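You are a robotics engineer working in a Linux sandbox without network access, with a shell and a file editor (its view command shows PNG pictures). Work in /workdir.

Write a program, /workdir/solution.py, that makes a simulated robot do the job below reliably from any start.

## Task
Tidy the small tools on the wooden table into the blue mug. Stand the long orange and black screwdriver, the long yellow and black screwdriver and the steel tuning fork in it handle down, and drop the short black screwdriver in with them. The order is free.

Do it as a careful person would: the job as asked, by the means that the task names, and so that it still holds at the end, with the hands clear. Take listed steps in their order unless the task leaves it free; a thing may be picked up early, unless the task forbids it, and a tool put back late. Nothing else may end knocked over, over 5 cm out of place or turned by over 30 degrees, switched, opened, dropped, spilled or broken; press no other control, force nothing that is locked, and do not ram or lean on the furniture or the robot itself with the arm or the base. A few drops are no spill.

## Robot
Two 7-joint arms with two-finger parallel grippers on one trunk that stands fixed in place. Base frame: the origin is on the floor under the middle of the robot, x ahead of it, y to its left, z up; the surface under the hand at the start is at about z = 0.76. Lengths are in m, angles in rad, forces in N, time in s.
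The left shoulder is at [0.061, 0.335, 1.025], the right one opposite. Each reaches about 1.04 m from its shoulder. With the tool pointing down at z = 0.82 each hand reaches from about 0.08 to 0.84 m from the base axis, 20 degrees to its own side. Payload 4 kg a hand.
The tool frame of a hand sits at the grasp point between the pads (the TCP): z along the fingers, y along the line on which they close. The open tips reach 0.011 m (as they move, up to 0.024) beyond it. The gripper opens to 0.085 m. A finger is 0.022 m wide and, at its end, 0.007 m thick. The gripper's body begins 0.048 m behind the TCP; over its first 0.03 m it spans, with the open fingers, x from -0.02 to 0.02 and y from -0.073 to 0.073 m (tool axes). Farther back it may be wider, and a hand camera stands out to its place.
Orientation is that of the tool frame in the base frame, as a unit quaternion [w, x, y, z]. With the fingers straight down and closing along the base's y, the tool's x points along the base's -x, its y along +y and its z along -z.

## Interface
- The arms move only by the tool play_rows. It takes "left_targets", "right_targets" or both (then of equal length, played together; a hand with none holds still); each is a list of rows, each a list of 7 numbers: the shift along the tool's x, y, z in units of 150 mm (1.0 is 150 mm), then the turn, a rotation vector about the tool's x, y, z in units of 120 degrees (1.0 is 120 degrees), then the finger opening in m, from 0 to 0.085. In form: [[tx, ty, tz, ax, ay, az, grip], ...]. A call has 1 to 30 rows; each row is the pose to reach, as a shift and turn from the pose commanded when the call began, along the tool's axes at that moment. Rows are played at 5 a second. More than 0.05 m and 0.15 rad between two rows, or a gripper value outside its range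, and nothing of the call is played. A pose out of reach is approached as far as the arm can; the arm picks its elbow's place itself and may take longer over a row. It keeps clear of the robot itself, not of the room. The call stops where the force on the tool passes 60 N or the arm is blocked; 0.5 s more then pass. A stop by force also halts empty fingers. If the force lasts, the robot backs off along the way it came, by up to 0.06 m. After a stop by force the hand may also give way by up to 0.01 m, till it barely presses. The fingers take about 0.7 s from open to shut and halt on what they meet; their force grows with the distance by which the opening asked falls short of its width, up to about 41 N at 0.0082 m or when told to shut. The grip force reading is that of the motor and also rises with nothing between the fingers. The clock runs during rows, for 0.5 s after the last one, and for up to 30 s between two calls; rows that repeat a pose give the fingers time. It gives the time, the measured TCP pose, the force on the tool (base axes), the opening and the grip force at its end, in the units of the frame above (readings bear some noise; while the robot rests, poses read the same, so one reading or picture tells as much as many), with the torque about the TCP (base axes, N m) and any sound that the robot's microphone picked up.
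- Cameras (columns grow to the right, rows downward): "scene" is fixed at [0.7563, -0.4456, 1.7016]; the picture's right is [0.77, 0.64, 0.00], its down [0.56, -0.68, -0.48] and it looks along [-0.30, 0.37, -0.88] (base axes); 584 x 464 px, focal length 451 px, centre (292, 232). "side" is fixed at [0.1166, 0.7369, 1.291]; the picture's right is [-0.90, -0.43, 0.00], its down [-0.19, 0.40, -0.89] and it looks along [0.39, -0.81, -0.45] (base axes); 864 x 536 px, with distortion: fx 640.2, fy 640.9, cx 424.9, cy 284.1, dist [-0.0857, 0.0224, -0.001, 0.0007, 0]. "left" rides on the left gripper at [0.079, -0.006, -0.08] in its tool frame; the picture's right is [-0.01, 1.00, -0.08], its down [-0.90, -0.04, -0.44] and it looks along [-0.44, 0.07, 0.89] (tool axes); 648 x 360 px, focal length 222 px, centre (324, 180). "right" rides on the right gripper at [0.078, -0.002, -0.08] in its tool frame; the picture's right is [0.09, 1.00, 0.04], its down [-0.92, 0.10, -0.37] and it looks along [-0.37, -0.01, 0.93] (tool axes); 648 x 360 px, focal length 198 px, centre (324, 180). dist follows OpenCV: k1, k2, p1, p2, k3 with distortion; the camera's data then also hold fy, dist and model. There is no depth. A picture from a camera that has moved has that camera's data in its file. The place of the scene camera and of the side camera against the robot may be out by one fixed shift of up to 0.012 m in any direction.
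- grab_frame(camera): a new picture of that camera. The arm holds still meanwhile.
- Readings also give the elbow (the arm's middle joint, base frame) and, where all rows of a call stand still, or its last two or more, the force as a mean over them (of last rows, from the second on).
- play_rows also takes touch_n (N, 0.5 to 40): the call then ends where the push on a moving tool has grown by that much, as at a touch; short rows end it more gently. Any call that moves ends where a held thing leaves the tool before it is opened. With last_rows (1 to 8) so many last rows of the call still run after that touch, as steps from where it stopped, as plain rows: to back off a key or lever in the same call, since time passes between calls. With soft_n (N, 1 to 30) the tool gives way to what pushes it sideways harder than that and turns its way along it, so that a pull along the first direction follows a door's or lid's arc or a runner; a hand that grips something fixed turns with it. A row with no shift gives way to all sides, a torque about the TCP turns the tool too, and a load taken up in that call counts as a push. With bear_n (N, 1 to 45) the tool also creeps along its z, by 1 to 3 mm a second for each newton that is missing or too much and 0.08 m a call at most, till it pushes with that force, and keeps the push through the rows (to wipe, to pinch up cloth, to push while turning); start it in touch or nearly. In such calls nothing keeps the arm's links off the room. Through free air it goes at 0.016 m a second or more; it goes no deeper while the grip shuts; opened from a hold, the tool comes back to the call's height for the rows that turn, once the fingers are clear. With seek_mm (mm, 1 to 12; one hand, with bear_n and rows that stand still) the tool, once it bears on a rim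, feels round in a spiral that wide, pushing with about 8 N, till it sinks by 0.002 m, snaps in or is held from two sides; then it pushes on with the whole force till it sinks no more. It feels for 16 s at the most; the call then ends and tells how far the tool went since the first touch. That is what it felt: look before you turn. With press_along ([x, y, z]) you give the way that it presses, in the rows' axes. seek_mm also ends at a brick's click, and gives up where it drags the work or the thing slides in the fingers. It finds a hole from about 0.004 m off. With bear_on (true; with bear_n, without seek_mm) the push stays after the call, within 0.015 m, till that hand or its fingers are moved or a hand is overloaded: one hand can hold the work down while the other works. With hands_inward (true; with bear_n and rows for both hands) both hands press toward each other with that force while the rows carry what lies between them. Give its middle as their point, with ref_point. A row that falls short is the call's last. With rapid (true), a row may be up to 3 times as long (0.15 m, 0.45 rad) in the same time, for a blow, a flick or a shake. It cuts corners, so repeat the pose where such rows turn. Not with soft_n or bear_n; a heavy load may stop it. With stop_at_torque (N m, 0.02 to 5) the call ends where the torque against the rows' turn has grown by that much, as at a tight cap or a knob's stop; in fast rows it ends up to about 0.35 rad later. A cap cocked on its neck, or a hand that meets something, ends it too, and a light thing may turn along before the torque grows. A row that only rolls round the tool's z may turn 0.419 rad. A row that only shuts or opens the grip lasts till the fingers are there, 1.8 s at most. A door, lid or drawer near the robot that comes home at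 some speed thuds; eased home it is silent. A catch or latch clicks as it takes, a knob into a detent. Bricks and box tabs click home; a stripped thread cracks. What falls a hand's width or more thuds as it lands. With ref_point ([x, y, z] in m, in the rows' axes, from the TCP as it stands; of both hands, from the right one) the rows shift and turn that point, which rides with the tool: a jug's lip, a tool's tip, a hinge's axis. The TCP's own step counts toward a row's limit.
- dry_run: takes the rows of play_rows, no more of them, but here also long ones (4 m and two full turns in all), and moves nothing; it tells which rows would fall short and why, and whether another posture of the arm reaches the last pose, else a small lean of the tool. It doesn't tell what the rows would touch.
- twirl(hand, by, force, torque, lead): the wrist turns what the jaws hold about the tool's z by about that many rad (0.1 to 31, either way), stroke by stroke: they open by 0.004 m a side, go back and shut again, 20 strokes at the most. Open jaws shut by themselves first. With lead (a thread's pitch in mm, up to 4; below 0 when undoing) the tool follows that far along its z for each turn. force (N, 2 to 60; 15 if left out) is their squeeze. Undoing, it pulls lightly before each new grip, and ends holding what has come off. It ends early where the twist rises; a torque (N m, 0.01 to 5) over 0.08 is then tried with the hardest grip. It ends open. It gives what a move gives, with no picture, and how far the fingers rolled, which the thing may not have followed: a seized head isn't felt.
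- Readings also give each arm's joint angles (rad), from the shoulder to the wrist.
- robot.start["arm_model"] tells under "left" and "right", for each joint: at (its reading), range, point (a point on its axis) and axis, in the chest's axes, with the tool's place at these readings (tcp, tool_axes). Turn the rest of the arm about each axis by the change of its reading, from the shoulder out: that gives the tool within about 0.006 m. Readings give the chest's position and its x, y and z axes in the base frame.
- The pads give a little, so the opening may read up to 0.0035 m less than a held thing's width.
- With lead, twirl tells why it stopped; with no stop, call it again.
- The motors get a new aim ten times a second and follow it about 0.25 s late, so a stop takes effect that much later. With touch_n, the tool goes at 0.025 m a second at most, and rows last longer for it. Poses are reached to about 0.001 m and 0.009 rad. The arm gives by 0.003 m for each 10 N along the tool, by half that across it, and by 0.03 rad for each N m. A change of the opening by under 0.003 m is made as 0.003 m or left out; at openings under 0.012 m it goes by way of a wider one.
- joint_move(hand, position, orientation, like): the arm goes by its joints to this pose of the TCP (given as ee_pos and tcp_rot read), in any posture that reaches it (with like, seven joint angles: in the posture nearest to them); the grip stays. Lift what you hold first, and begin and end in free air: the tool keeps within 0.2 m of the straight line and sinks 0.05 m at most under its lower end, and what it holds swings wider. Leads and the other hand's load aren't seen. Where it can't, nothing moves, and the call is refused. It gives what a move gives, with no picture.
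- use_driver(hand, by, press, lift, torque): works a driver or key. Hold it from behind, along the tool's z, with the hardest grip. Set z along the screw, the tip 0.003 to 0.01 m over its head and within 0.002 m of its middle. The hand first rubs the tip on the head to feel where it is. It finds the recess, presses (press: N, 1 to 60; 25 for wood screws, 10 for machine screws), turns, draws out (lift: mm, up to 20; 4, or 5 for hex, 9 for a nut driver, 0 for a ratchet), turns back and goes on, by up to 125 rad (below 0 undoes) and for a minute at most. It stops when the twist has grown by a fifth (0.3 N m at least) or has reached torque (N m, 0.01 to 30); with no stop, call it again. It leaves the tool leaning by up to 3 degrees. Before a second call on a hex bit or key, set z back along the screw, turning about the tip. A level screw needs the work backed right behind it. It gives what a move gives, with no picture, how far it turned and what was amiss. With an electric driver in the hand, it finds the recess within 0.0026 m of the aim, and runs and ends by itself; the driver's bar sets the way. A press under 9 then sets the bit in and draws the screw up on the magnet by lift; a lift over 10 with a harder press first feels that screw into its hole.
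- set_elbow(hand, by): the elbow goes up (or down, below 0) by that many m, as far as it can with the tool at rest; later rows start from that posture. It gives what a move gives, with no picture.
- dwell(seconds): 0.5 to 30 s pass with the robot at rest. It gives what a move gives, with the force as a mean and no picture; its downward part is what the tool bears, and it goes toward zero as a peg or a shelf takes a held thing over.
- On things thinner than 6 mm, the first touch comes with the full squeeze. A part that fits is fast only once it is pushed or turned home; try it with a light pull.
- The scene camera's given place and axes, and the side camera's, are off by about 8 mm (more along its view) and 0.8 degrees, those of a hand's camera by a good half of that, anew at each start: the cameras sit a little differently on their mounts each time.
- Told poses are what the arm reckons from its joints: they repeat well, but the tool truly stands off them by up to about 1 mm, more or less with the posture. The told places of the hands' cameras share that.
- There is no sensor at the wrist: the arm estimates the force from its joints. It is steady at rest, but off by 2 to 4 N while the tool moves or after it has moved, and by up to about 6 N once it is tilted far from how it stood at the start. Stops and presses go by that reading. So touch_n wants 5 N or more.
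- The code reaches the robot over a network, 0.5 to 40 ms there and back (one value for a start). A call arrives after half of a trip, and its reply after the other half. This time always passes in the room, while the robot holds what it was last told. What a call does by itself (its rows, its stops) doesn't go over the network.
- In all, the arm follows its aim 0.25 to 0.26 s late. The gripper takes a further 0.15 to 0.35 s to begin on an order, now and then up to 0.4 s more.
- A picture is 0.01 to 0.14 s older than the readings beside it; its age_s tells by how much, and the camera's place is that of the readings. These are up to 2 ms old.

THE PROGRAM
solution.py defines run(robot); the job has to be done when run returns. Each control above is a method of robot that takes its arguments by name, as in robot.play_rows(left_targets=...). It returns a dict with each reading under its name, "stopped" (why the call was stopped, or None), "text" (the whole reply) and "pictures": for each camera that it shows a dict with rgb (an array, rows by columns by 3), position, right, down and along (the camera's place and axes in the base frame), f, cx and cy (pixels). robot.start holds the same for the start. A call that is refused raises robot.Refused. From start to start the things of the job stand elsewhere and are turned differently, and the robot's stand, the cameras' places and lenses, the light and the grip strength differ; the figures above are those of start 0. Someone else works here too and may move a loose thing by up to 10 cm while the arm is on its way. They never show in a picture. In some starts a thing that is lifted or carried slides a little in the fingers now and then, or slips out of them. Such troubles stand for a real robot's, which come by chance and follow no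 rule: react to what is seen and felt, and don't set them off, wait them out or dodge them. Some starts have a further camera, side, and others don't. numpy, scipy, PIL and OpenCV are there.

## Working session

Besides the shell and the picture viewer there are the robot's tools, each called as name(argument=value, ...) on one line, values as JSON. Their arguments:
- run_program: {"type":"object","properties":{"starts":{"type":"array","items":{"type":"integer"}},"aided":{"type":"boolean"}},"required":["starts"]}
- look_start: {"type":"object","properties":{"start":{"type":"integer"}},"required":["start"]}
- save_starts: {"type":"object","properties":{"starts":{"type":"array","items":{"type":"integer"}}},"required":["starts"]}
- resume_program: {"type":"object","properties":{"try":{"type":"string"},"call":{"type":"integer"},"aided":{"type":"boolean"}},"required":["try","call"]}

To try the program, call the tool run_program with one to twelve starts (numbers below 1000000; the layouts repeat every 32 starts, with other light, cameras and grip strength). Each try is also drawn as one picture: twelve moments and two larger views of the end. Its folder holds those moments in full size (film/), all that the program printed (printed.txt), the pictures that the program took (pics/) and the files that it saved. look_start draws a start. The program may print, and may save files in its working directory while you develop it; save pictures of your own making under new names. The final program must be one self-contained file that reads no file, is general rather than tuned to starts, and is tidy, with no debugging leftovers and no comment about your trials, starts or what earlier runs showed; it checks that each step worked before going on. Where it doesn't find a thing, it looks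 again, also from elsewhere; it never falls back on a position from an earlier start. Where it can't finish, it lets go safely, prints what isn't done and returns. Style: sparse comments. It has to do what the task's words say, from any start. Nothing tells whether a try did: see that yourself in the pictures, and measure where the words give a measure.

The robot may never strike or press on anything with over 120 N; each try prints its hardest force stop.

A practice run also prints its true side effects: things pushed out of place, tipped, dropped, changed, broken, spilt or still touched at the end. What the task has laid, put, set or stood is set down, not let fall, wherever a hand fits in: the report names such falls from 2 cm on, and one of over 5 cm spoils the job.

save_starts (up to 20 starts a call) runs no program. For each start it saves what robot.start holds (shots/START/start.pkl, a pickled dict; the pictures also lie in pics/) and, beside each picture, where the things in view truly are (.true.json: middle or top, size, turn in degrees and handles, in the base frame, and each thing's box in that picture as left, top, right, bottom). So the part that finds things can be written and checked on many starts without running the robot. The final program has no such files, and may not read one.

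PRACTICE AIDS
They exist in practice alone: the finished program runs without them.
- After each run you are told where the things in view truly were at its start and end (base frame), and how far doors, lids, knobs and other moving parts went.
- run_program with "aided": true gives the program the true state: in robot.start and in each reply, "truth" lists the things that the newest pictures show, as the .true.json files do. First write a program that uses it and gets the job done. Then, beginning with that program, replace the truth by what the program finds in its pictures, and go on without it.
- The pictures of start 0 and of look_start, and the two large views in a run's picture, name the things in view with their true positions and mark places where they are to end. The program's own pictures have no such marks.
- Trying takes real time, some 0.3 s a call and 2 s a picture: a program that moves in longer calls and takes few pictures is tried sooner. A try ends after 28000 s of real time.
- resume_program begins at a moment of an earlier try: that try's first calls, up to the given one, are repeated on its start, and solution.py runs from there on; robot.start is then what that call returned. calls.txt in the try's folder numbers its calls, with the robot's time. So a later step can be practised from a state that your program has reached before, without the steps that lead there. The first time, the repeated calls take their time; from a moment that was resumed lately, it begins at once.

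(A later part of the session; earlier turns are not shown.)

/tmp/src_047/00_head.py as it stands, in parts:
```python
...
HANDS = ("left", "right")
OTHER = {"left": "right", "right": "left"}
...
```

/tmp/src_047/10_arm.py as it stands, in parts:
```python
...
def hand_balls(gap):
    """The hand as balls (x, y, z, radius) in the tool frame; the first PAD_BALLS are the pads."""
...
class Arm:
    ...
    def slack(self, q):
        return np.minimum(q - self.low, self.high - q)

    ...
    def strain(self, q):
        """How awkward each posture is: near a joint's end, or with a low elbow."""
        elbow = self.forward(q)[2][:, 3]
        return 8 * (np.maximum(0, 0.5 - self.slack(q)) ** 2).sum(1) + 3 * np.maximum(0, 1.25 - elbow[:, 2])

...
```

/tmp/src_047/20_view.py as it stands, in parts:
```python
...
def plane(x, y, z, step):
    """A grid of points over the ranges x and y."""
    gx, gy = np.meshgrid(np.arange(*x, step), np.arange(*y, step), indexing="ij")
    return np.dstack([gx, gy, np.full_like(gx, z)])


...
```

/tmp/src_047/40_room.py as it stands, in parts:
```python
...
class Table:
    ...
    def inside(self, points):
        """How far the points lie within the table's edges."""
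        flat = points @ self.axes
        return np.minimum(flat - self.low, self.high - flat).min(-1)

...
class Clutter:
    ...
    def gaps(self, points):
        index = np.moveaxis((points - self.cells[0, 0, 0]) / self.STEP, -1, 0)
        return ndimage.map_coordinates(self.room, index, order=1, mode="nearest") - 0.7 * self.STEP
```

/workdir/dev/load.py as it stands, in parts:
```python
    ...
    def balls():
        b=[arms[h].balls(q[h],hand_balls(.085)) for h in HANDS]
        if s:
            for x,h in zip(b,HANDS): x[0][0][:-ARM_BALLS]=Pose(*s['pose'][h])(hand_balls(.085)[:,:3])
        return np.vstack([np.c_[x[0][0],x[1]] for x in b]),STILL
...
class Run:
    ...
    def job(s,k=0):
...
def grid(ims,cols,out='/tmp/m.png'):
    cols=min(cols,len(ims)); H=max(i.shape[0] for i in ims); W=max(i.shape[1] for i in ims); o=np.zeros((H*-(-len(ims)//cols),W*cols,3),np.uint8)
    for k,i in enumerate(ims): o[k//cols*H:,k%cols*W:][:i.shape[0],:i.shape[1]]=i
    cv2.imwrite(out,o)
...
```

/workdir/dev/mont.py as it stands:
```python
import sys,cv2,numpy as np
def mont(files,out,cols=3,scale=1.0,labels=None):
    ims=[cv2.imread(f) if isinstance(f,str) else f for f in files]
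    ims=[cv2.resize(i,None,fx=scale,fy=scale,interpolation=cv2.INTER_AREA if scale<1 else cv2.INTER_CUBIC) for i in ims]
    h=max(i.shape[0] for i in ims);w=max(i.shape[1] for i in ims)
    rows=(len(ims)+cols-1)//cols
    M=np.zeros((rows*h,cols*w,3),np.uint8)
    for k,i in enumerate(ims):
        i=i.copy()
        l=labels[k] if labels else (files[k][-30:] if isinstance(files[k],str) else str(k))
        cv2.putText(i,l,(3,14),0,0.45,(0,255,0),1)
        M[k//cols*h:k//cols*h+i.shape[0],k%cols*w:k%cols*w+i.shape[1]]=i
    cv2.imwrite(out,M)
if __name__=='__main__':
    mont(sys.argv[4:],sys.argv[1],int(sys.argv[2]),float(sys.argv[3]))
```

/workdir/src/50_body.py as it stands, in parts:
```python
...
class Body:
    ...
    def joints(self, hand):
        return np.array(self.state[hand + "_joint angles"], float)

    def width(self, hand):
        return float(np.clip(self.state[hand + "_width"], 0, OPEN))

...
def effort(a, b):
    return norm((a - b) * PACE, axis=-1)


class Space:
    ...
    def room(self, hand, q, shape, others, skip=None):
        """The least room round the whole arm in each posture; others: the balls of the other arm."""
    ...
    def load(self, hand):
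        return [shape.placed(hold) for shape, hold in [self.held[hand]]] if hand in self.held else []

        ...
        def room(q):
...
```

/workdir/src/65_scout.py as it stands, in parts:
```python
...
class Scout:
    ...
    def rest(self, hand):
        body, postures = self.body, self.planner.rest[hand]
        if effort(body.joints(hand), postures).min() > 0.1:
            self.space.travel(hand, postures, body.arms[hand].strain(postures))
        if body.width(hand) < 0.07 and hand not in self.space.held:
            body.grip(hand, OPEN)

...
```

```bash
cd /workdir && cat src/00_head.py src/10_arm.py; cat runs/054_start411/calls.txt | head -30; ls runs/054_start411
```

```text
"""Stands two long screwdrivers and a tuning fork in the blue mug and adds the short screwdriver."""
import itertools
from collections import Counter, namedtuple
from contextlib import suppress

import cv2
import numpy as np
from scipy import ndimage
from scipy.spatial.distance import cdist
from scipy.spatial.transform import Rotation

HANDS = ("left", "right")
OTHER = {"left": "right", "right": "left"}
SIDE = {"left": 1, "right": -1}
X, Y, Z = np.eye(3)
OPEN = 0.085
RNG = np.random.default_rng(0)
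norm = np.linalg.norm
rad = np.radians


class Setback(Exception):
    """A step did not work."""


class Impasse(Setback):
    """A thing cannot be found or reached for now."""


def unit(v):
    return v / (norm(v, axis=-1, keepdims=True) + 1e-12)


def dot(a, b):
    return (a * b).sum(-1)


def wrap(angle):
    return (angle + np.pi) % (2 * np.pi) - np.pi


def heading(angle):
    return np.stack([np.cos(angle), np.sin(angle), np.zeros_like(angle)], -1)


def bearing(v):
    return np.arctan2(v[..., 1], v[..., 0])


def level(v):
    return v * [1, 1, 0]


def batches(points):
    return np.array_split(points.reshape(-1, 3), 1 + points.size // 30000)


def rot(vector):
    return Rotation.from_rotvec(vector).as_matrix()


def rotvec(matrix):
    return Rotation.from_matrix(matrix).as_rotvec()


def frame(z, x):
    """Axes with the given z, and x as near to the given x as can be."""
    z = unit(z)
    x = unit(x - z * dot(x, z)[..., None])
    return np.stack([x, np.cross(z, x), z], -1)


class Pose(namedtuple("Pose", "p R")):
    def __matmul__(self, other):
        return Pose(self.p + self.R @ other.p, self.R @ other.R)

    def __call__(self, points):
        return self.p + points @ self.R.T

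    def inverse(self):
        return Pose(-self.R.T @ self.p, self.R.T)

    def shifted(self, by):
        return Pose(self.p + by, self.R)

    def turned(self, by, about):
        return Pose(about + rot(by) @ (self.p - about), rot(by) @ self.R)

    def steps_to(self, other, shift, turn):
        way, swing = other.p - self.p, rotvec(self.R.T @ other.R)
        n = max(1, int(np.ceil(max(norm(way) / shift, norm(swing) / turn))))
        return [Pose(self.p + way * k / n, self.R @ rot(swing * k / n)) for k in range(1, n + 1)]

    @property
    def z(self):
        return self.R[:, 2]


STILL = Pose(np.zeros(3), np.eye(3))
# ---------------------------------------------------------------- the robot's shape


def fingertip(gap):
    """How far the fingertips reach beyond the TCP at this opening."""
    return np.sqrt(0.057 ** 2 - (gap / 2 - 0.0055) ** 2) - 0.033


def hand_balls(gap):
    """The hand as balls (x, y, z, radius) in the tool frame; the first PAD_BALLS are the pads."""
    tip, half = fingertip(gap), gap / 2
    pad = [(x, half + 0.0035, tip - 0.004, 0.004) for x in (-0.007, 0, 0.007)]
    pad += [(x, half + r - 0.001, tip - back, r) for x in (-0.005, 0.005)
            for back, r in ((0.011, 0.006), (0.02, 0.007), (0.03, 0.008))]
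    knuckle = 0.05 + 0.15 * gap
    links = [(x, y, z, r) for x in (-0.007, 0.007) for y, z, r in (
        (half + 0.014, tip - 0.045, 0.011), (half + 0.02, tip - 0.058, 0.013),
        ((half + 0.024 + knuckle) / 2, tip / 2 - 0.065, 0.014), (knuckle, -0.073, 0.014),
        (half / 2 + 0.01, tip / 2 - 0.064, 0.015), (0.034, -0.088, 0.018))]
    both = [(x, s * y, z, r) for part in (pad, links) for s in (1, -1) for x, y, z, r in part]
    body = [(0, 0, -0.1, 0.038), (0, 0, -0.135, 0.042), (0, 0, -0.175, 0.048), (0, 0, -0.22, 0.048),
            (0, 0, -0.265, 0.052), (0, 0, -0.31, 0.062), (0.05, 0, -0.12, 0.016), (0.08, 0, -0.099, 0.026)]
    body += [(-0.036, y, z, 0.024) for y in (-0.012, 0.012) for z in (-0.095, -0.12)]
    body += [(x, y, -0.088, 0.02) for x in (-0.016, 0.016) for y in (-0.012, 0.012)]
    body += [(0.064, y, -0.158, 0.023) for y in (-0.029, 0, 0.029)]
    return np.array(both + body)


PAD_BALLS = 18


def turns(axis, angles):
    cross = np.cross(np.eye(3), axis)
    a = np.asarray(angles, float)[..., None, None]
    return np.eye(3) + np.sin(a) * cross + (1 - np.cos(a)) * (cross @ cross)


def joint_step(J, miss):
    step = J @ np.linalg.solve(J.transpose(0, 2, 1) @ J + 1e-4 * np.eye(J.shape[2]), miss[..., None])
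    return np.clip(step[..., 0], -0.2, 0.2)


class Arm:
    """Kinematics for many postures at once."""

    def __init__(self, model, chest):
        self.low, self.high = np.array(model["range"]).T
        self.axes = unit(np.array(model["axis"]) @ chest.R.T)
        self.points = chest(np.array(model["point"]))
        self.tool = chest @ Pose(np.array(model["tcp"]), rot(rotvec(np.array(model["tool_axes"]).T)))
        p, R, self.points, self.axes = (a[0] for a in self.forward(-np.array([model["at"]])))
        self.tool = Pose(p, R)
        self.shoulder = np.append(self.points[0, :2], self.points[1, 2])
        self.upper, self.fore, self.reach = np.diff([*self.points[1::2, 2], p[2]])

    def forward(self, q):
        R, t = np.eye(3), np.zeros((len(q), 3))
        points, axes = np.empty((2, len(q), 7, 3))
        for j in range(7):
            points[:, j], axes[:, j] = R @ self.points[j] + t, R @ self.axes[j]
            R = R @ turns(self.axes[j], q[:, j])
            t = points[:, j] - R @ self.points[j]
        return R @ self.tool.p + t, R @ self.tool.R, points, axes

    def pose(self, q):
        p, R = self.forward(q[None])[:2]
        return Pose(p[0], R[0])

    def slack(self, q):
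        return np.minimum(q - self.low, self.high - q)

    def within_reach(self, pose):
        return 0.26 < norm(pose.p - self.reach * pose.z - self.shoulder) < self.upper + self.fore - 0.001

    def postures(self, pose):
        """Postures that reach the pose, with the elbow all round the line from shoulder to wrist."""
        span = pose.p - self.reach * pose.z - self.shoulder
        along = (self.upper ** 2 - self.fore ** 2 + span @ span) / (2 * norm(span))
        swing, first, last = np.array(list(itertools.product(rad(range(-100, 101, 20)), (1, -1), (1, -1)))).T
        elbow = (along * Z + np.sqrt(self.upper ** 2 - along ** 2) * heading(swing)) @ frame(span, Z).T
        R, q = np.eye(3), []
        for link, sign in ((elbow, first), (span - elbow, 1), (pose.z, last)):
            d = (unit(link)[..., None, :] @ R)[:, 0]
            q += [np.arctan2(sign * d[:, 1], sign * d[:, 0]), sign * np.arccos(np.clip(d[:, 2], -1, 1))]
            R = R @ turns(Z, q[-2]) @ turns(Y, q[-1])
        q.append(wrap(bearing(pose.R[:, 0] @ R) - bearing(self.tool.R[:, 0])))
        q = np.transpose(q) * np.sign(self.axes.sum(1))
        q, fine = self.follow(q, pose)
        return q[fine]

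    def follow(self, q, pose):
        """The nearest postures that reach the pose, and which of them got there."""
        for _ in range(4):
            p, R, points, axes = self.forward(q)
            miss = np.hstack([pose.p - p, 0.3 * rotvec(pose.R @ R.transpose(0, 2, 1))])
            q = q + joint_step(np.concatenate([np.cross(axes, p[:, None] - points), 0.3 * axes], 2), miss)
        return q, (norm(miss, axis=1) < 0.001) & (self.slack(q).min(1) > 0.1)

    def steer(self, q, point, places):
        """The nearest postures that bring a point of the tool to the places, however the tool is turned."""
        for _ in range(8):
            p, R, points, axes = self.forward(q)
            at = p + R @ point
            q = q + joint_step(np.cross(axes, at[:, None] - points), places - at)
        return q

    def strain(self, q):
        """How awkward each posture is: near a joint's end, or with a low elbow."""
        elbow = self.forward(q)[2][:, 3]
        return 8 * (np.maximum(0, 0.5 - self.slack(q)) ** 2).sum(1) + 3 * np.maximum(0, 1.25 - elbow[:, 2])

    def balls(self, q, hand):
        """Centres and radii of the hand's balls, followed by the ARM_BALLS of the arm."""
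        p, R, points, _ = self.forward(q)
        elbow, wrist = points[:, 3, None], (p - self.reach * R[:, :, 2])[:, None]
        fore = elbow + (wrist - elbow) * np.linspace(0.8, 0, 5)[:, None]
        upper = elbow + (self.shoulder - elbow) * np.linspace(0.17, 1, 6)[:, None]
        centres = np.concatenate([p[:, None] + hand[:, :3] @ R.transpose(0, 2, 1), fore, upper], 1)
        return centres, np.r_[hand[:, 3], [0.055] * 4, 0.07, [0.06] * 5, 0.07]


ARM_BALLS = 11
1 2.1 s play_rows
2 2.1 s grab_frame
3 2.2 s grab_frame
4 2.3 s grab_frame
5 5.1 s play_rows
6 5.2 s grab_frame
7 5.2 s grab_frame
8 8.2 s play_rows
9 8.3 s grab_frame
10 8.4 s grab_frame
11 11.8 s play_rows
12 11.8 s grab_frame
13 11.9 s grab_frame
14 14.7 s play_rows
15 14.7 s grab_frame
16 14.8 s grab_frame
17 48.3 s joint_move
18 51.6 s joint_move
calls.txt
film
film.png
log.txt
pics
printed.txt
solution.py
states.pkl
views.pkl
```

```bash
cd /workdir && cat src/65_scout.py; cat runs/054_start411/printed.txt | tail -8
```

```text
# ---------------------------------------------------------------- looking

SURVEY = [((0.33, 0.22, 1.08), (0.37, 0.16), 25), ((0.42, 0.19, 1.11), (0.48, 0.32), 95),
          ((0.61, 0.2, 1.08), (0.63, 0.17), 170), ((0.53, 0.38, 1.06), (0.5, 0.08), 245),
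          ((0.56, 0.2, 1.17), (0.4, 0.15), 185)]
SECOND_SURVEY = [((0.68, 0.3, 1.12), (0.7, 0.25), 170), ((0.5, 0.22, 1.12), (0.62, 0.1), 90),
                 ((0.4, 0.25, 1.14), (0.65, 0.1), 10)]
CAMERAS = (*HANDS, "scene")
SURE, LIKELY = 0.6, 0.45


def misfit(shape, space, views):
    """A penalty for poses in which a tool hovers in the mug, or goes through it or through another handle."""
    mug, others, hidden = space.mug, space.things(shape), space.screen(shape)
    handles = others[others[:, 3] > 0.012]
    cap = np.vstack([0.011 * heading(rad(np.arange(0, 360, 45))) + 0.004 * Z, 0.002 * Z])

    def penalty(p, R):
        centres = p[:, None] + shape.balls[:, :3] @ R.transpose(0, 2, 1) - mug
        through = (norm(centres[..., :2], axis=2) + shape.balls[:, 3] - MUG_BORE) * (centres[..., 2] < MUG_HEIGHT)
        foot = np.minimum(p[:, 2], p[:, 2] + shape.length * R[:, 2, 2]) - mug[2] - MUG_FLOOR
        total = 20 * np.maximum(0, np.maximum(through.max(1), -foot) - 0.001)
        total += 0.5 * ramp(ball_gaps(mug + centres[:, 4], handles) - shape.balls[4, 3], -0.01, -0.02)
        if shape is not STUBBY:
            return total + np.minimum(4 * abs(foot), 0.05 if shape in LONG else 1)
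        # Little but the short one's butt shows, so that has to be black in every picture.
        spots = (p[:, None] + cap @ R.transpose(0, 2, 1)).reshape(-1, 3)
        bright = [(v.at(v.clear, spots) - v.at(v.kinds, spots)[:, BLACK]) * ~hidden(v.pose.p, spots) for v in views]
        return total + 0.5 * np.max(bright, 0).reshape(len(p), -1).mean(1) ** 2
    return penalty


def apart(shape, a, b):
    return norm(shape.placed(a) - shape.placed(b), axis=1).max()


def leant(pose, mug, distance, turn):
    """A pose in which the fork crosses the rim where it does now, with its foot at that distance and turn from it."""
    out = unit(level(pose(0.1 * Z) - mug))
    foot = mug + Z * MUG_FLOOR + distance * (turns(Z, rad(turn)) @ out + 0.1 * Z)
    return Pose(foot, frame(mug + 0.029 * out + Z * MUG_HEIGHT - foot, -out))


class Scout:
    """Finds the things, and keeps the space up to date."""

    def __init__(self, body):
        self.body, self.last_seen, self.confirmed = body, {}, set()
        views = [body.view(camera, body.state["pictures"][camera]) for camera in CAMERAS]
        self.mounts = {hand: body.pose(hand).inverse() @ view.told for hand, view in zip(HANDS, views)}
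        for stations in SURVEY, SECOND_SURVEY:
            views += self.survey(stations)
            body.tune_cameras(views)
            table = Table(views)
            mug = find_mug(views, table)
            if mug and mug.quality > SURE:
                break
        else:
            raise Setback("the mug was not found")
        place = level(mug.pose.p) + Z * table.z
        space = self.space = Space(body, table, place, find_handle(views, place))
        for shape in TOOLS:
            found = self.find_lying(shape, views)
            if found and found.quality > SURE:
                space.lying[shape] = found.pose
        space.clutter = Clutter(views, table, place, space.things())
        self.planner = Planner(space)

    def survey(self, stations):
        body, views = self.body, []
        for eye, target, yaw in stations:
            paths = {}
            for hand, side in SIDE.items():
                pose = aim_camera(self.mounts[hand], np.multiply(eye, [1, side, 1]),
                                  np.array([target[0], side * target[1], 0.76]), heading(rad(90 + side * yaw)))
                paths[hand] = body.pose(hand).steps_to(pose, 0.04, 0.13)
            rows = max(map(len, paths.values()))
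            if body.play({hand: (path + path[-1:] * rows)[:rows + 1] for hand, path in paths.items()}):
                break
            views += self.look(*(HANDS if views else CAMERAS))
        return views

    def look(self, *cameras):
        return [self.body.view(camera) for camera in cameras or CAMERAS]

    def rest(self, hand):
        body, postures = self.body, self.planner.rest[hand]
        if effort(body.joints(hand), postures).min() > 0.1:
            self.space.travel(hand, postures, body.arms[hand].strain(postures))
        if body.width(hand) < 0.07 and hand not in self.space.held:
            body.grip(hand, OPEN)

    def watch(self, hand, target, cost_of, others=None):
        """Brings a free hand's camera to bear on the target; tells whether it could."""
        if hand in self.space.held:
            return False
        others = self.body.balls(OTHER[hand]) if others is None else others
        try:
            self.space.travel(hand, *self.planner.lookouts(hand, self.mounts[hand], target, others, cost_of))
        except Setback:
            note('NO LOOKOUT', hand, target); dump('lookout', self)  #D
            return False
        if self.body.width(hand) < 0.07:
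            self.body.grip(hand, OPEN)
        return True

    def search(self, shape, near, find, sides=0):
        """Looks from where the hands are, then round the place near, then all over the table."""
        table = self.space.table
        spots = plane((0.45, 0.8), (-0.36, 0.4), table.z, 0.24).reshape(-1, 3)
        targets = [level(near) + Z * table.z] * 3 + sorted(spots, key=lambda spot: norm(spot - near))
        views = self.look()
        for turn in range(len(targets) + 3):
            found = find(views[-6:])
            likely = found is not None and found.quality > SURE - 0.03
            if found: check('search', self, shape, found, views[-6:], found.pose)  #D
            if likely and found.seen > 0.5 and turn >= max(sides, found.quality < SURE + 0.05):
                return found.pose, views[-6:]
            if not targets:
                break
            target = shape.middle(found.pose) if likely else targets.pop(0)
            for hand in HANDS[::1 if target[1] > 0 else -1]:
                if OTHER[hand] not in self.space.held:
                    self.rest(OTHER[hand])
                if self.watch(hand, target, lambda way, rise, distance:
                              20 * abs(distance - 0.3) - 3 * rise - 0.7 * way @ heading(np.pi + 2.2 * turn)):
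                    views += self.look(hand, "scene")
                    break
        raise Impasse(f"the {shape.name} was not found")

    def find_lying(self, shape, views, hint=None):
        space = self.space
        slab = space.clutter.slab if space.clutter else np.empty((0, 4))
        return find_tool(shape, views, space.table, space.mug, space.things(shape), slab, hint)

    def fit_standing(self, shape, views, guess, width):
        lengthwise = 0.006 if shape is STUBBY else 0.002
        spread = width * np.array([0.002, 0.002, lengthwise, 0.03, 0.03, 0.15 * (shape is FORK)])
        return fit(shape, views, guess, spread, 0.02 if shape is STUBBY else 0.1, self.space.screen(shape),
                   misfit(shape, self.space, views), 250)

    def find_standing(self, shape, views):
        middle, sign = self.space.mug + Z * MUG_HEIGHT / 2, -1 if shape is STUBBY else 1
        guesses = [Pose(middle + Z * 0.01 * (shape is STUBBY) - 0.045 * axis, frame(axis, way))
                   for way in heading(rad(np.arange(0, 360, 45))) for axis in [sign * unit(Z + 0.35 * way)]]
        return best_of(self.fit_standing(shape, views, guess, 3.5) for guess in guesses)

    def seek(self, shape, sides=0):
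        """Finds a tool again, on the table or in the mug; a look from more sides shows more room round it."""
        space = self.space
        near = self.last_seen.get(shape, space.mug - 0.15 * X)

        def find(views):
            inside = self.find_standing(shape, views) if norm(level(near - space.mug)) < 0.12 else None
            return best_of([self.find_lying(shape, views, near), inside])

        pose, views = self.search(shape, near, find, sides)
        (space.standing if abs(pose.z[2]) > 0.5 else space.lying)[shape] = pose
        self.confirmed.add(shape)
        space.clutter.carve(views, space.things())

    def read_lying(self, shape, views, earlier=()):
        """Checks that the tool still lies where it did, and gives its pose."""
        space, guess = self.space, self.space.lying[shape]
        found = fit_lying(shape, views, guess, space.screen(shape))
        check('lying', self, shape, found, views, guess)  #D
        if found.seen < 0.1:
            return guess
        least, most = (0.38, 0.014) if earlier else (0.5, 0.02)
        if found.quality < least or apart(shape, found.pose, guess) > most:
            self.last_seen[shape] = shape.middle(space.lying.pop(shape))
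            raise Setback(f"the {shape.name} is not where it was")
        if earlier:
            found = fit_lying(shape, [*earlier, *views], guess, space.screen(shape))
        space.lying[shape] = found.pose
        return found.pose

    def read_hold(self, hand, views):
        """Measures how the tool sits in the fingers."""
        (shape, hold), at = self.space.held[hand], self.body.pose(hand)
        pinch = at(0.017 * Z)

        def fitted(guess, width):
            spread = width * np.array([0.002, 0.0005, 0.005, 0.005, 0.07, 0])
            return fit(shape, views, guess, spread, guess.inverse()(pinch)[2], self.space.screen(shape), None, 250)

        found = fitted(at @ hold, 1)
        if found.quality < SURE:
            swings = np.outer(rad(range(-45, 46, 15)), at.R[:, 1])
            swung = best_of(fitted((at @ hold).turned(swing, pinch), 2) for swing in swings)
            found = swung if evidence(swung) > max(evidence(found), 0.1) + 0.1 else found
        check('held', self, shape, found, views, at @ hold)  #D
        if found.quality > LIKELY:
            self.space.held[hand] = shape, at.inverse() @ found.pose

    def read_mug(self, views):
        """Checks that the mug still stands where it did."""
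        space = self.space
        found = fit_mug(views, space.mug, space.screen(MUG))
        check('mug', self, MUG, found, views, STILL.shifted(space.mug))  #D
        if found.seen > 0.1 and (found.quality < LIKELY or norm(found.pose.p - space.mug) > 0.008):
            pose, views = self.search(MUG, space.mug, lambda views: find_mug(views, space.table))
            shift = level(pose.p - space.mug)
            space.mug = space.mug + shift
            space.standing = {shape: pose.shifted(shift) for shape, pose in space.standing.items()}
            if norm(shift) > 0.008:
                space.handle = find_handle(views, space.mug)
            self.read_contents(views)
            raise Setback("the mug is not where it was")
        space.mug = space.mug + level(found.pose.p - space.mug) * ramp(found.seen, 0.1, 0.8)

    def read_contents(self, views):
        """Measures how each tool stands in the mug; one that is missing there has to be sought."""
        space = self.space
        for shape, pose in reversed(list(space.standing.items())):
            found = self.fit_standing(shape, views, pose, 1)
            if found.quality < SURE:
                wider = self.fit_standing(shape, views, pose, 3.5)
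                if wider.quality < 0.5:
                    wider = best_of([wider, self.find_standing(shape, views)])
                found = wider if evidence(wider) > max(evidence(found), 0.07) + 0.08 else found
            if shape is FORK and len(space.standing) < 3:
                slumps = (leant(found.pose, space.mug, 0.028, turn) for turn in (135, 180, 225))
                across = best_of(self.fit_standing(shape, views, guess, 1) for guess in slumps)
                found = across if evidence(across) > max(evidence(found), 0.07) + 0.08 else found
            check('standing', self, shape, found, views, pose)  #D
            if evidence(found) > 0.08:
                space.standing[shape] = found.pose
                self.confirmed.add(shape)
            elif shape not in {STUBBY, *self.confirmed} or evidence(found) < -0.05:
                self.last_seen[shape] = space.standing.pop(shape).p
                raise Setback(f"the {shape.name} is not where it was put")
Not done: the tuning fork is not down in the mug (no clear way for the arm).
Not done: the orange screwdriver is not down in the mug (no clear way for the arm).
Not done: the yellow screwdriver is not down in the mug (no clear way for the arm).
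Not done: the short screwdriver is not down in the mug (no clear way for the arm).
```

View /workdir/runs/054_start411/film.png

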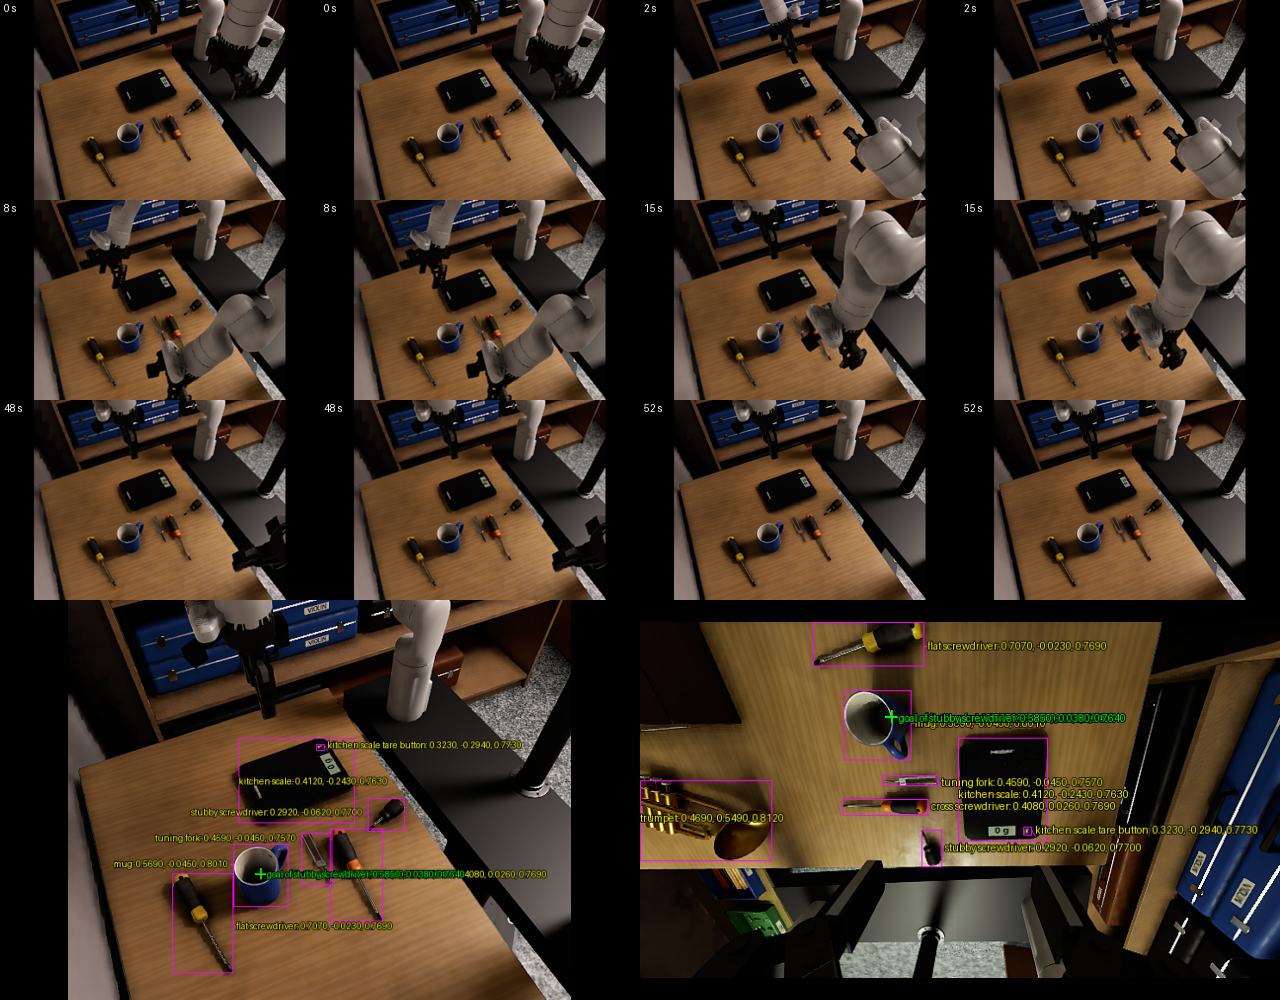

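```bash
cd /workdir && cat > /tmp/t411.py <<'E'
exec(open('dev/load.py').read()); r=Run('054_start411'); j=r.job(1)
b,sp=j.body,j.space
for h in HANDS:
    arm=b.arms[h]; q=b.joints(h)
    print(h,q,'slack',arm.slack(q)); print(arm.low,arm.high)
    print('rest',j.planner.rest[h], arm.strain(j.planner.rest[h]))
    shape=hand_balls(b.width(h)); others=b.balls(OTHER[h])
    print('room',sp.room(h,q[None],shape,others), sp.room(h,j.planner.rest[h],shape,others))
h='right'; arm=b.arms[h]; q=b.joints(h); shape=hand_balls(b.width(h)); others=b.balls('left')
g=j.planner.rest[h]; 
if len(g):
  g=g[np.argmin(effort(q,g))]
  Q=np.linspace(q,g,15); print(sp.room(h,Q,shape,others))
  c,rr=arm.balls(Q,shape); G=sp.clutter.gaps(c)-rr; print(G.min(1),G.argmin(1)); print(c[np.arange(15),G.argmin(1)])
print(sp.table.__dict__)
E
python3 /tmp/t411.py; cat src/40_room.py | sed -n 60,190p; grep -n "rest" src/60_plan.py
```

```text
left [ 0.127 -0.332  0.452  1.799 -0.159  1.489 -2.026] slack [2.927 1.867 2.602 0.732 2.895 0.553 1.028]
[-3.054 -2.199 -3.054  0.035 -3.054 -2.042 -3.054] [3.054 2.199 3.054 2.531 3.054 2.042 3.054]
rest [[ 0.184 -0.339  0.482  1.799 -0.142  1.487 -2.053]
 [-0.592 -0.266  0.004  1.786 -0.33   1.562 -1.753]
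 [-0.592 -0.266  0.002  1.785  2.811 -1.561  1.387]
 [ 1.769  0.34   2.741  1.799 -0.464  1.721 -1.4  ]
 [ 1.769  0.34   2.74   1.798  2.677 -1.721  1.74 ]
 [-1.372 -0.311 -0.484  1.773 -0.479  1.682 -1.475]
 [-1.372 -0.311 -0.486  1.772  2.662 -1.682  1.665]] [0.    0.003 0.53  0.537 0.653 0.158 0.25 ]
room [0.13] [0.129 0.121 0.121 0.082 0.082 0.088 0.088]
right [ 0.15   0.34  -0.225  1.304  0.037  1.511 -0.492] slack [2.904 1.859 2.829 1.227 3.017 0.531 2.562]
[-3.054 -2.199 -3.054  0.035 -3.054 -2.042 -3.054] [3.054 2.199 3.054 2.531 3.054 2.042 3.054]
rest [[ 1.769  0.34   2.742  1.799 -0.463  1.721 -1.399]
 [ 1.769  0.34   2.74   1.798  2.677 -1.722  1.74 ]
 [-1.373 -0.311 -0.484  1.773 -0.479  1.682 -1.475]
 [-1.373 -0.311 -0.486  1.772  2.662 -1.683  1.664]
 [-0.593 -0.266  0.004  1.786 -0.33   1.562 -1.752]
 [-0.592 -0.266  0.002  1.785  2.811 -1.562  1.386]
 [ 0.183 -0.339  0.483  1.799 -0.142  1.487 -2.053]] [0.539 0.654 0.158 0.251 0.003 0.53  0.   ]
room [0.015] [0.015 0.015 0.015 0.015 0.015 0.015 0.015]
[0.015 0.015 0.015 0.015 0.015 0.015 0.015 0.015 0.015 0.015 0.015 0.015 0.015 0.015 0.015]
[0.035 0.035 0.035 0.035 0.035 0.035 0.035 0.035 0.035 0.035 0.035 0.035 0.035 0.035 0.035] [71 71 71 71 71 71 71 71 71 71 71 71 71 71 71]
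[[ 0.06  -0.33   1.025]
 [ 0.06  -0.33   1.025]
 [ 0.06  -0.33   1.025]
 [ 0.06  -0.33   1.025]
 [ 0.06  -0.33   1.025]
 [ 0.06  -0.33   1.025]
 [ 0.06  -0.33   1.025]
 [ 0.06  -0.33   1.025]
 [ 0.06  -0.33   1.025]
 [ 0.06  -0.33   1.025]
 [ 0.06  -0.33   1.025]
 [ 0.06  -0.33   1.025]
 [ 0.06  -0.33   1.025]
 [ 0.06  -0.33   1.025]
 [ 0.06  -0.33   1.025]]
{'z': 0.7532299123397873, 'axes': array([[ 0.999,  0.048],
       [-0.048,  0.999],
       [ 0.   ,  0.   ]]), 'low': array([ 0.226, -0.466]), 'high': array([0.86 , 1.032])}
    return np.c_[mug + bow @ [way, Z], np.full(len(bow), 0.01)]


def find_handle(views, mug):
    ways = heading(rad(np.arange(0, 360, 4)))
    kinds = consensus(views, np.array([handle_balls(mug, way)[:, :3] for way in ways]))[0]
    rating = (kinds[..., BLUE] - 0.5 * kinds[..., WOOD]).mean(1)
    return ways[ndimage.gaussian_filter1d(rating, 1, mode="wrap").argmax()]


def ball_gaps(points, balls):
    """The distance from each point to the nearest of the balls."""
    gaps = [(cdist(part, balls[:, :3]) - balls[:, 3]).min(1, initial=1.0) for part in batches(points)]
    return np.hstack(gaps).reshape(points.shape[:-1])


def find_tool(shape, views, table, mug, others, slab, hint):
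    """Searches the table top for a tool that lies clear of the mug, the others and the slab, or rests on them."""
    taken = np.vstack([others, MUG.placed(STILL.shifted(mug))])
    # The black slab could be taken for the short screwdriver, and its glossy edge for the fork.
    alike = slab[:0] if shape in LONG else slab
    step = 0.002
    grid = plane(*AREA, table.z, step)
    on_table, near = table.inside(grid) > 0.003, table.inside(grid) > -0.25 * shape.length
    layers, seen = {}, np.zeros(near.shape)
    for thick in set(shape.balls[:, 3] > 0.01):
        place = shape.balls[(shape.balls[:, 3] > 0.01) == thick, 2].mean()
        layers[thick] = np.zeros((*on_table.shape, PLAIN + 1), np.float32)
        layers[thick][near], seen[near] = consensus(views, grid[near] + Z * (shape.rest - shape.droop * place), mug)
        layers[thick][~on_table, BLACK:STEEL + 1] *= 0.25
    main, thin = layers[shape is not FORK], layers[False]
    backing = np.maximum(thin[..., PLAIN], thin[..., WOOD] * (shape is not FORK))
    around = np.where(table.inside(grid) > 0.012, backing, 0.7)
    if shape in LONG:
        dark = thin[..., BLACK] > 0.5
        around[dark] = np.maximum(around[dark], 0.7 * (ball_gaps(grid[dark], slab) < 0.01))
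    likely = ((main[..., shape.kinds[0]] > 0.3) & (blur(around, 8) > 0.2))[::2, ::2]
    seeds, odds = grid[::2, ::2][likely], ramp(seen[::2, ::2][likely], -0.05, 0.3)
    odds *= ball_gaps(seeds, np.vstack([taken, alike])) > 0.002
    if hint is not None:
        odds *= 1 + ramp(norm(level(seeds - hint), axis=1), 0.3, 0.15)
    groups = [(shape.balls[shape.parts == part, 1:3], layers[ball[3] > 0.01][..., kind])
              for part, (ball, kind) in dict(zip(shape.parts, zip(shape.balls, shape.kinds))).items()]
    rim = abs(shape.balls[:, 1]) + 1.2 * shape.balls[:, 3] + 0.009
    groups += [(np.c_[sign * rim, shape.balls[:, 2]][::2], around) for sign in (1, -1)]
    groups += [(np.array([[0, -0.012], [0, shape.length + 0.012]]), around)]
    lead, ways = groups[0][0][:, 1].mean(), heading(rad(np.arange(0, 360, 3)))
    groups = [(spots, blur(rating, 0.7)) for spots, rating in groups]
    pixels, scores = np.float32((seeds - grid[0, 0])[:, None, 1::-1] / step), []
    for way in ways:
        score = np.float32(odds * ramp(table.inside(seeds + way * (shape.length / 2 - lead)), 0, 0.04) ** 0.5)
        for spots, rating in groups:
            offsets = (spots - [0, lead]) @ [np.cross(Z, way), way]
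            score *= 0.1 + 0.9 * sample(rating, pixels + np.float32(offsets[:, 1::-1] / step)).mean(1)
        scores.append(score)
    ways, scores = ways[np.argmax(scores, 0)], np.max(scores, 0)
    middles = seeds + ways * (shape.length / 2 - lead)

    def fits_in(pose):
        centres = shape.placed(pose)[:, :3]
        return (ball_gaps(centres, taken) > 0.002).mean() > 0.8 and ball_gaps(centres[2], alike) > 0.002

    def fitted(guess):
        centres, hidden = shape.placed(guess)[:, :3], screen(mug, others)
        heights = [0, SLAB_HEIGHT] if shape in LONG and (ball_gaps(centres, slab) < 0.01).mean() > 0.3 else [0]
        found = best_of(fit_lying(shape, views, guess.shifted(Z * height), hidden) for height in heights)
        if found.quality < 0.7 and (shape in LONG or ball_gaps(centres, np.vstack([taken, slab])).min() < 0.035):
            return fit_propped(shape, views, found, hidden)
        return found

    guesses = ((shape.lying(middles[i], ways[i], table.z), scores[i])
               for i in peaks(scores, np.c_[middles, 0.03 * ways], 30, 0.02))
    fits = list(itertools.islice(((fitted(guess), score) for guess, score in guesses if fits_in(guess)), 6))
    note('  candidates', shape.name, [(round(f.quality, 2), round(f.seen, 1), round(s, 2), fits_in(f.pose), round(f.pose.z[2] + shape.droop, 2)) for f, s in fits])  #D
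    return max(((found, score) for found, score in fits if fits_in(found.pose)),
               key=lambda pair: pair[0].quality * pair[1] ** 0.1, default=[None])[0]


class Clutter:
    """What else stands on the table: the space over it through which no picture shows bare wood."""

    STEP, HEIGHT = 0.01, 0.17

    def __init__(self, views, table, mug, known):
        base = plane((0.05, 1.2), (-0.75, 0.9), table.z + self.STEP / 2, self.STEP)
        kinds, raised = (consensus(views, base + Z * z, mug)[0] for z in (0, 0.055))
        covered = (kinds[..., WOOD] < 0.35) & (table.inside(base) > 0.012) & (ball_gaps(base, known) > 0.012)
        covered = ndimage.binary_closing(covered & (norm(level(base - mug), axis=2) > 0.075))
        lumps, count = ndimage.label(ndimage.binary_opening(covered, np.ones((3, 3))))
        self.flat, self.tall, self.block = np.zeros((3, *lumps.shape), bool)
        for lump in (lumps == label for label in range(1, count + 1)):
            area = lump.sum() * self.STEP ** 2
            corner = lump & (base @ table.axes[:, 0] > table.high[0] - 0.26) & (base[..., 1] > 0.1)
            if corner.sum() * self.STEP ** 2 > 0.012:
                # Little is seen behind and beyond a box at the wall, so that counts as taken.
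                self.block |= ndimage.binary_erosion(corner, iterations=4).cumsum(0).cumsum(1) > 0
                self.tall |= ndimage.binary_dilation(self.block, iterations=8)
            elif 0.015 < area < 0.06 and kinds[lump, BLACK].mean() > 0.7:
                self.flat |= lump
                continue
            if area > 0.01 or kinds[lump, YELLOW].mean() > 0.15:
                brass = ndimage.binary_dilation(lump, iterations=14) & (raised[..., ORANGE:YELLOW + 1].sum(2) > 0.4)
                self.tall |= ndimage.binary_dilation(lump | brass & (raised[..., WOOD] < 0.2), iterations=4)
        inner = base[ndimage.binary_erosion(self.flat)]
        self.slab = np.c_[inner + 0.003 * Z, np.full(len(inner), self.STEP)]
        self.table, self.cells = table, base[:, :, None] + Z * np.arange(0, self.HEIGHT, self.STEP)[:, None]
        self.wood, self.seen = np.zeros((2, *self.cells[self.tall].shape[:2]))
        self.wood[norm(level(self.cells[self.tall] - mug), axis=2) < 0.06] = 9
        self.carve(views, known)

    def carve(self, views, known):
        cells = self.cells[self.tall]
        self.wood[ball_gaps(cells, known) < 0.012] = 9
        for view in views:
            uv, eye = view.project(cells), view.pose.p
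            landing = eye + (cells - eye) * (eye[2] - self.table.z) / np.maximum(eye[2] - cells[..., 2:], 1e-3)
            bare = sample(cv2.erode(blur(unpack(view.kinds[..., WOOD]), 1), None), uv) ** 2
            self.wood += bare * (self.table.inside(landing) > 0)
            self.seen += sample(view.clear, uv) * (self.table.inside(landing) > 0)
        solid = np.zeros((*self.tall.shape, 45), bool)
        solid[self.tall, :cells.shape[1]] = self.wood < np.clip(0.2 * self.seen, 0.5, 1.1)
        solid[self.block, :cells.shape[1]] = True
        solid[self.flat, :round(SLAB_HEIGHT / self.STEP)] = True
        lumps, _ = ndimage.label(solid)
        solid &= np.isin(lumps, lumps[..., :2]) & (np.bincount(lumps.ravel()) > 30)[lumps]
        solid[0, 0, 0] = True
        self.room = ndimage.distance_transform_edt(~solid, self.STEP)

    def gaps(self, points):
        index = np.moveaxis((points - self.cells[0, 0, 0]) / self.STEP, -1, 0)
        return ndimage.map_coordinates(self.room, index, order=1, mode="nearest") - 0.7 * self.STEP
10:    nearest = shape.balls[abs(shape.balls[:, 2] - place).argmin()]
11:    width = 2 * (abs(nearest[1]) + nearest[3])
68:        hand = Pose([0.0005 - FORK.rest, 0.024 * side, 0.07] - corner, R)
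95:        self.rest, self.resting = {}, {}
99:            self.rest[hand] = q[arm.forward(q)[2][:, 3, 2] > arm.forward(q)[2][:, 3, 2].max() - 0.015]
100:            centres, radii = arm.balls(self.rest[hand], hand_balls(OPEN))
101:            self.resting[hand] = np.c_[centres.mean(0), radii + 0.01]
125:        """Where a tool is let go in the mug: its own place, or the nearest with room."""
161:        return self.space.chains(hand, path, hand_balls(grasp.gap) - brush, self.resting[OTHER[hand]], shape)
166:        return self.space.chains(hand, path, hand_balls(grasp.width) - brush, self.resting[OTHER[hand]], shape)
203:            q, _, costs = self.space.chains(hand, path, hand_balls(grasp.gap) - BRUSH, self.resting[OTHER[hand]], shape)
227:                q, _, costs = space.chains(hand, path, hand_balls(rake.gap), self.resting[OTHER[hand]], FORK)
```

```bash
cd /workdir && cat > /tmp/t411b.py <<'E'
exec(open('dev/load.py').read())
import os
ims=[]
names=sys.argv[1:]
for name in names:
    r=Run(name); j=r.job(0); sp=j.space
    st=r.states[0]
    solid=np.unpackbits(st['solid'],axis=2)[...,:45].astype(bool)
    h=(solid*np.arange(1,46)).max(2)
    im=cv2.applyColorMap(np.uint8(np.clip(h*14,0,255)),cv2.COLORMAP_JET); im[h==0]=40
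    base=plane((0.05,1.2),(-.75,.9),sp.table.z,.01)
    im[(h==0)&(sp.table.inside(base)>0)]=120
    im=cv2.resize(im[::-1,::-1],None,fx=2,fy=2,interpolation=0); cv2.putText(im,name,(2,12),0,.45,(0,255,255)); ims.append(im)
grid(ims,4)
E
python3 /tmp/t411b.py $(cd runs; ls -d 054_* 053_* | head -20)
```

```text
(no output)
```

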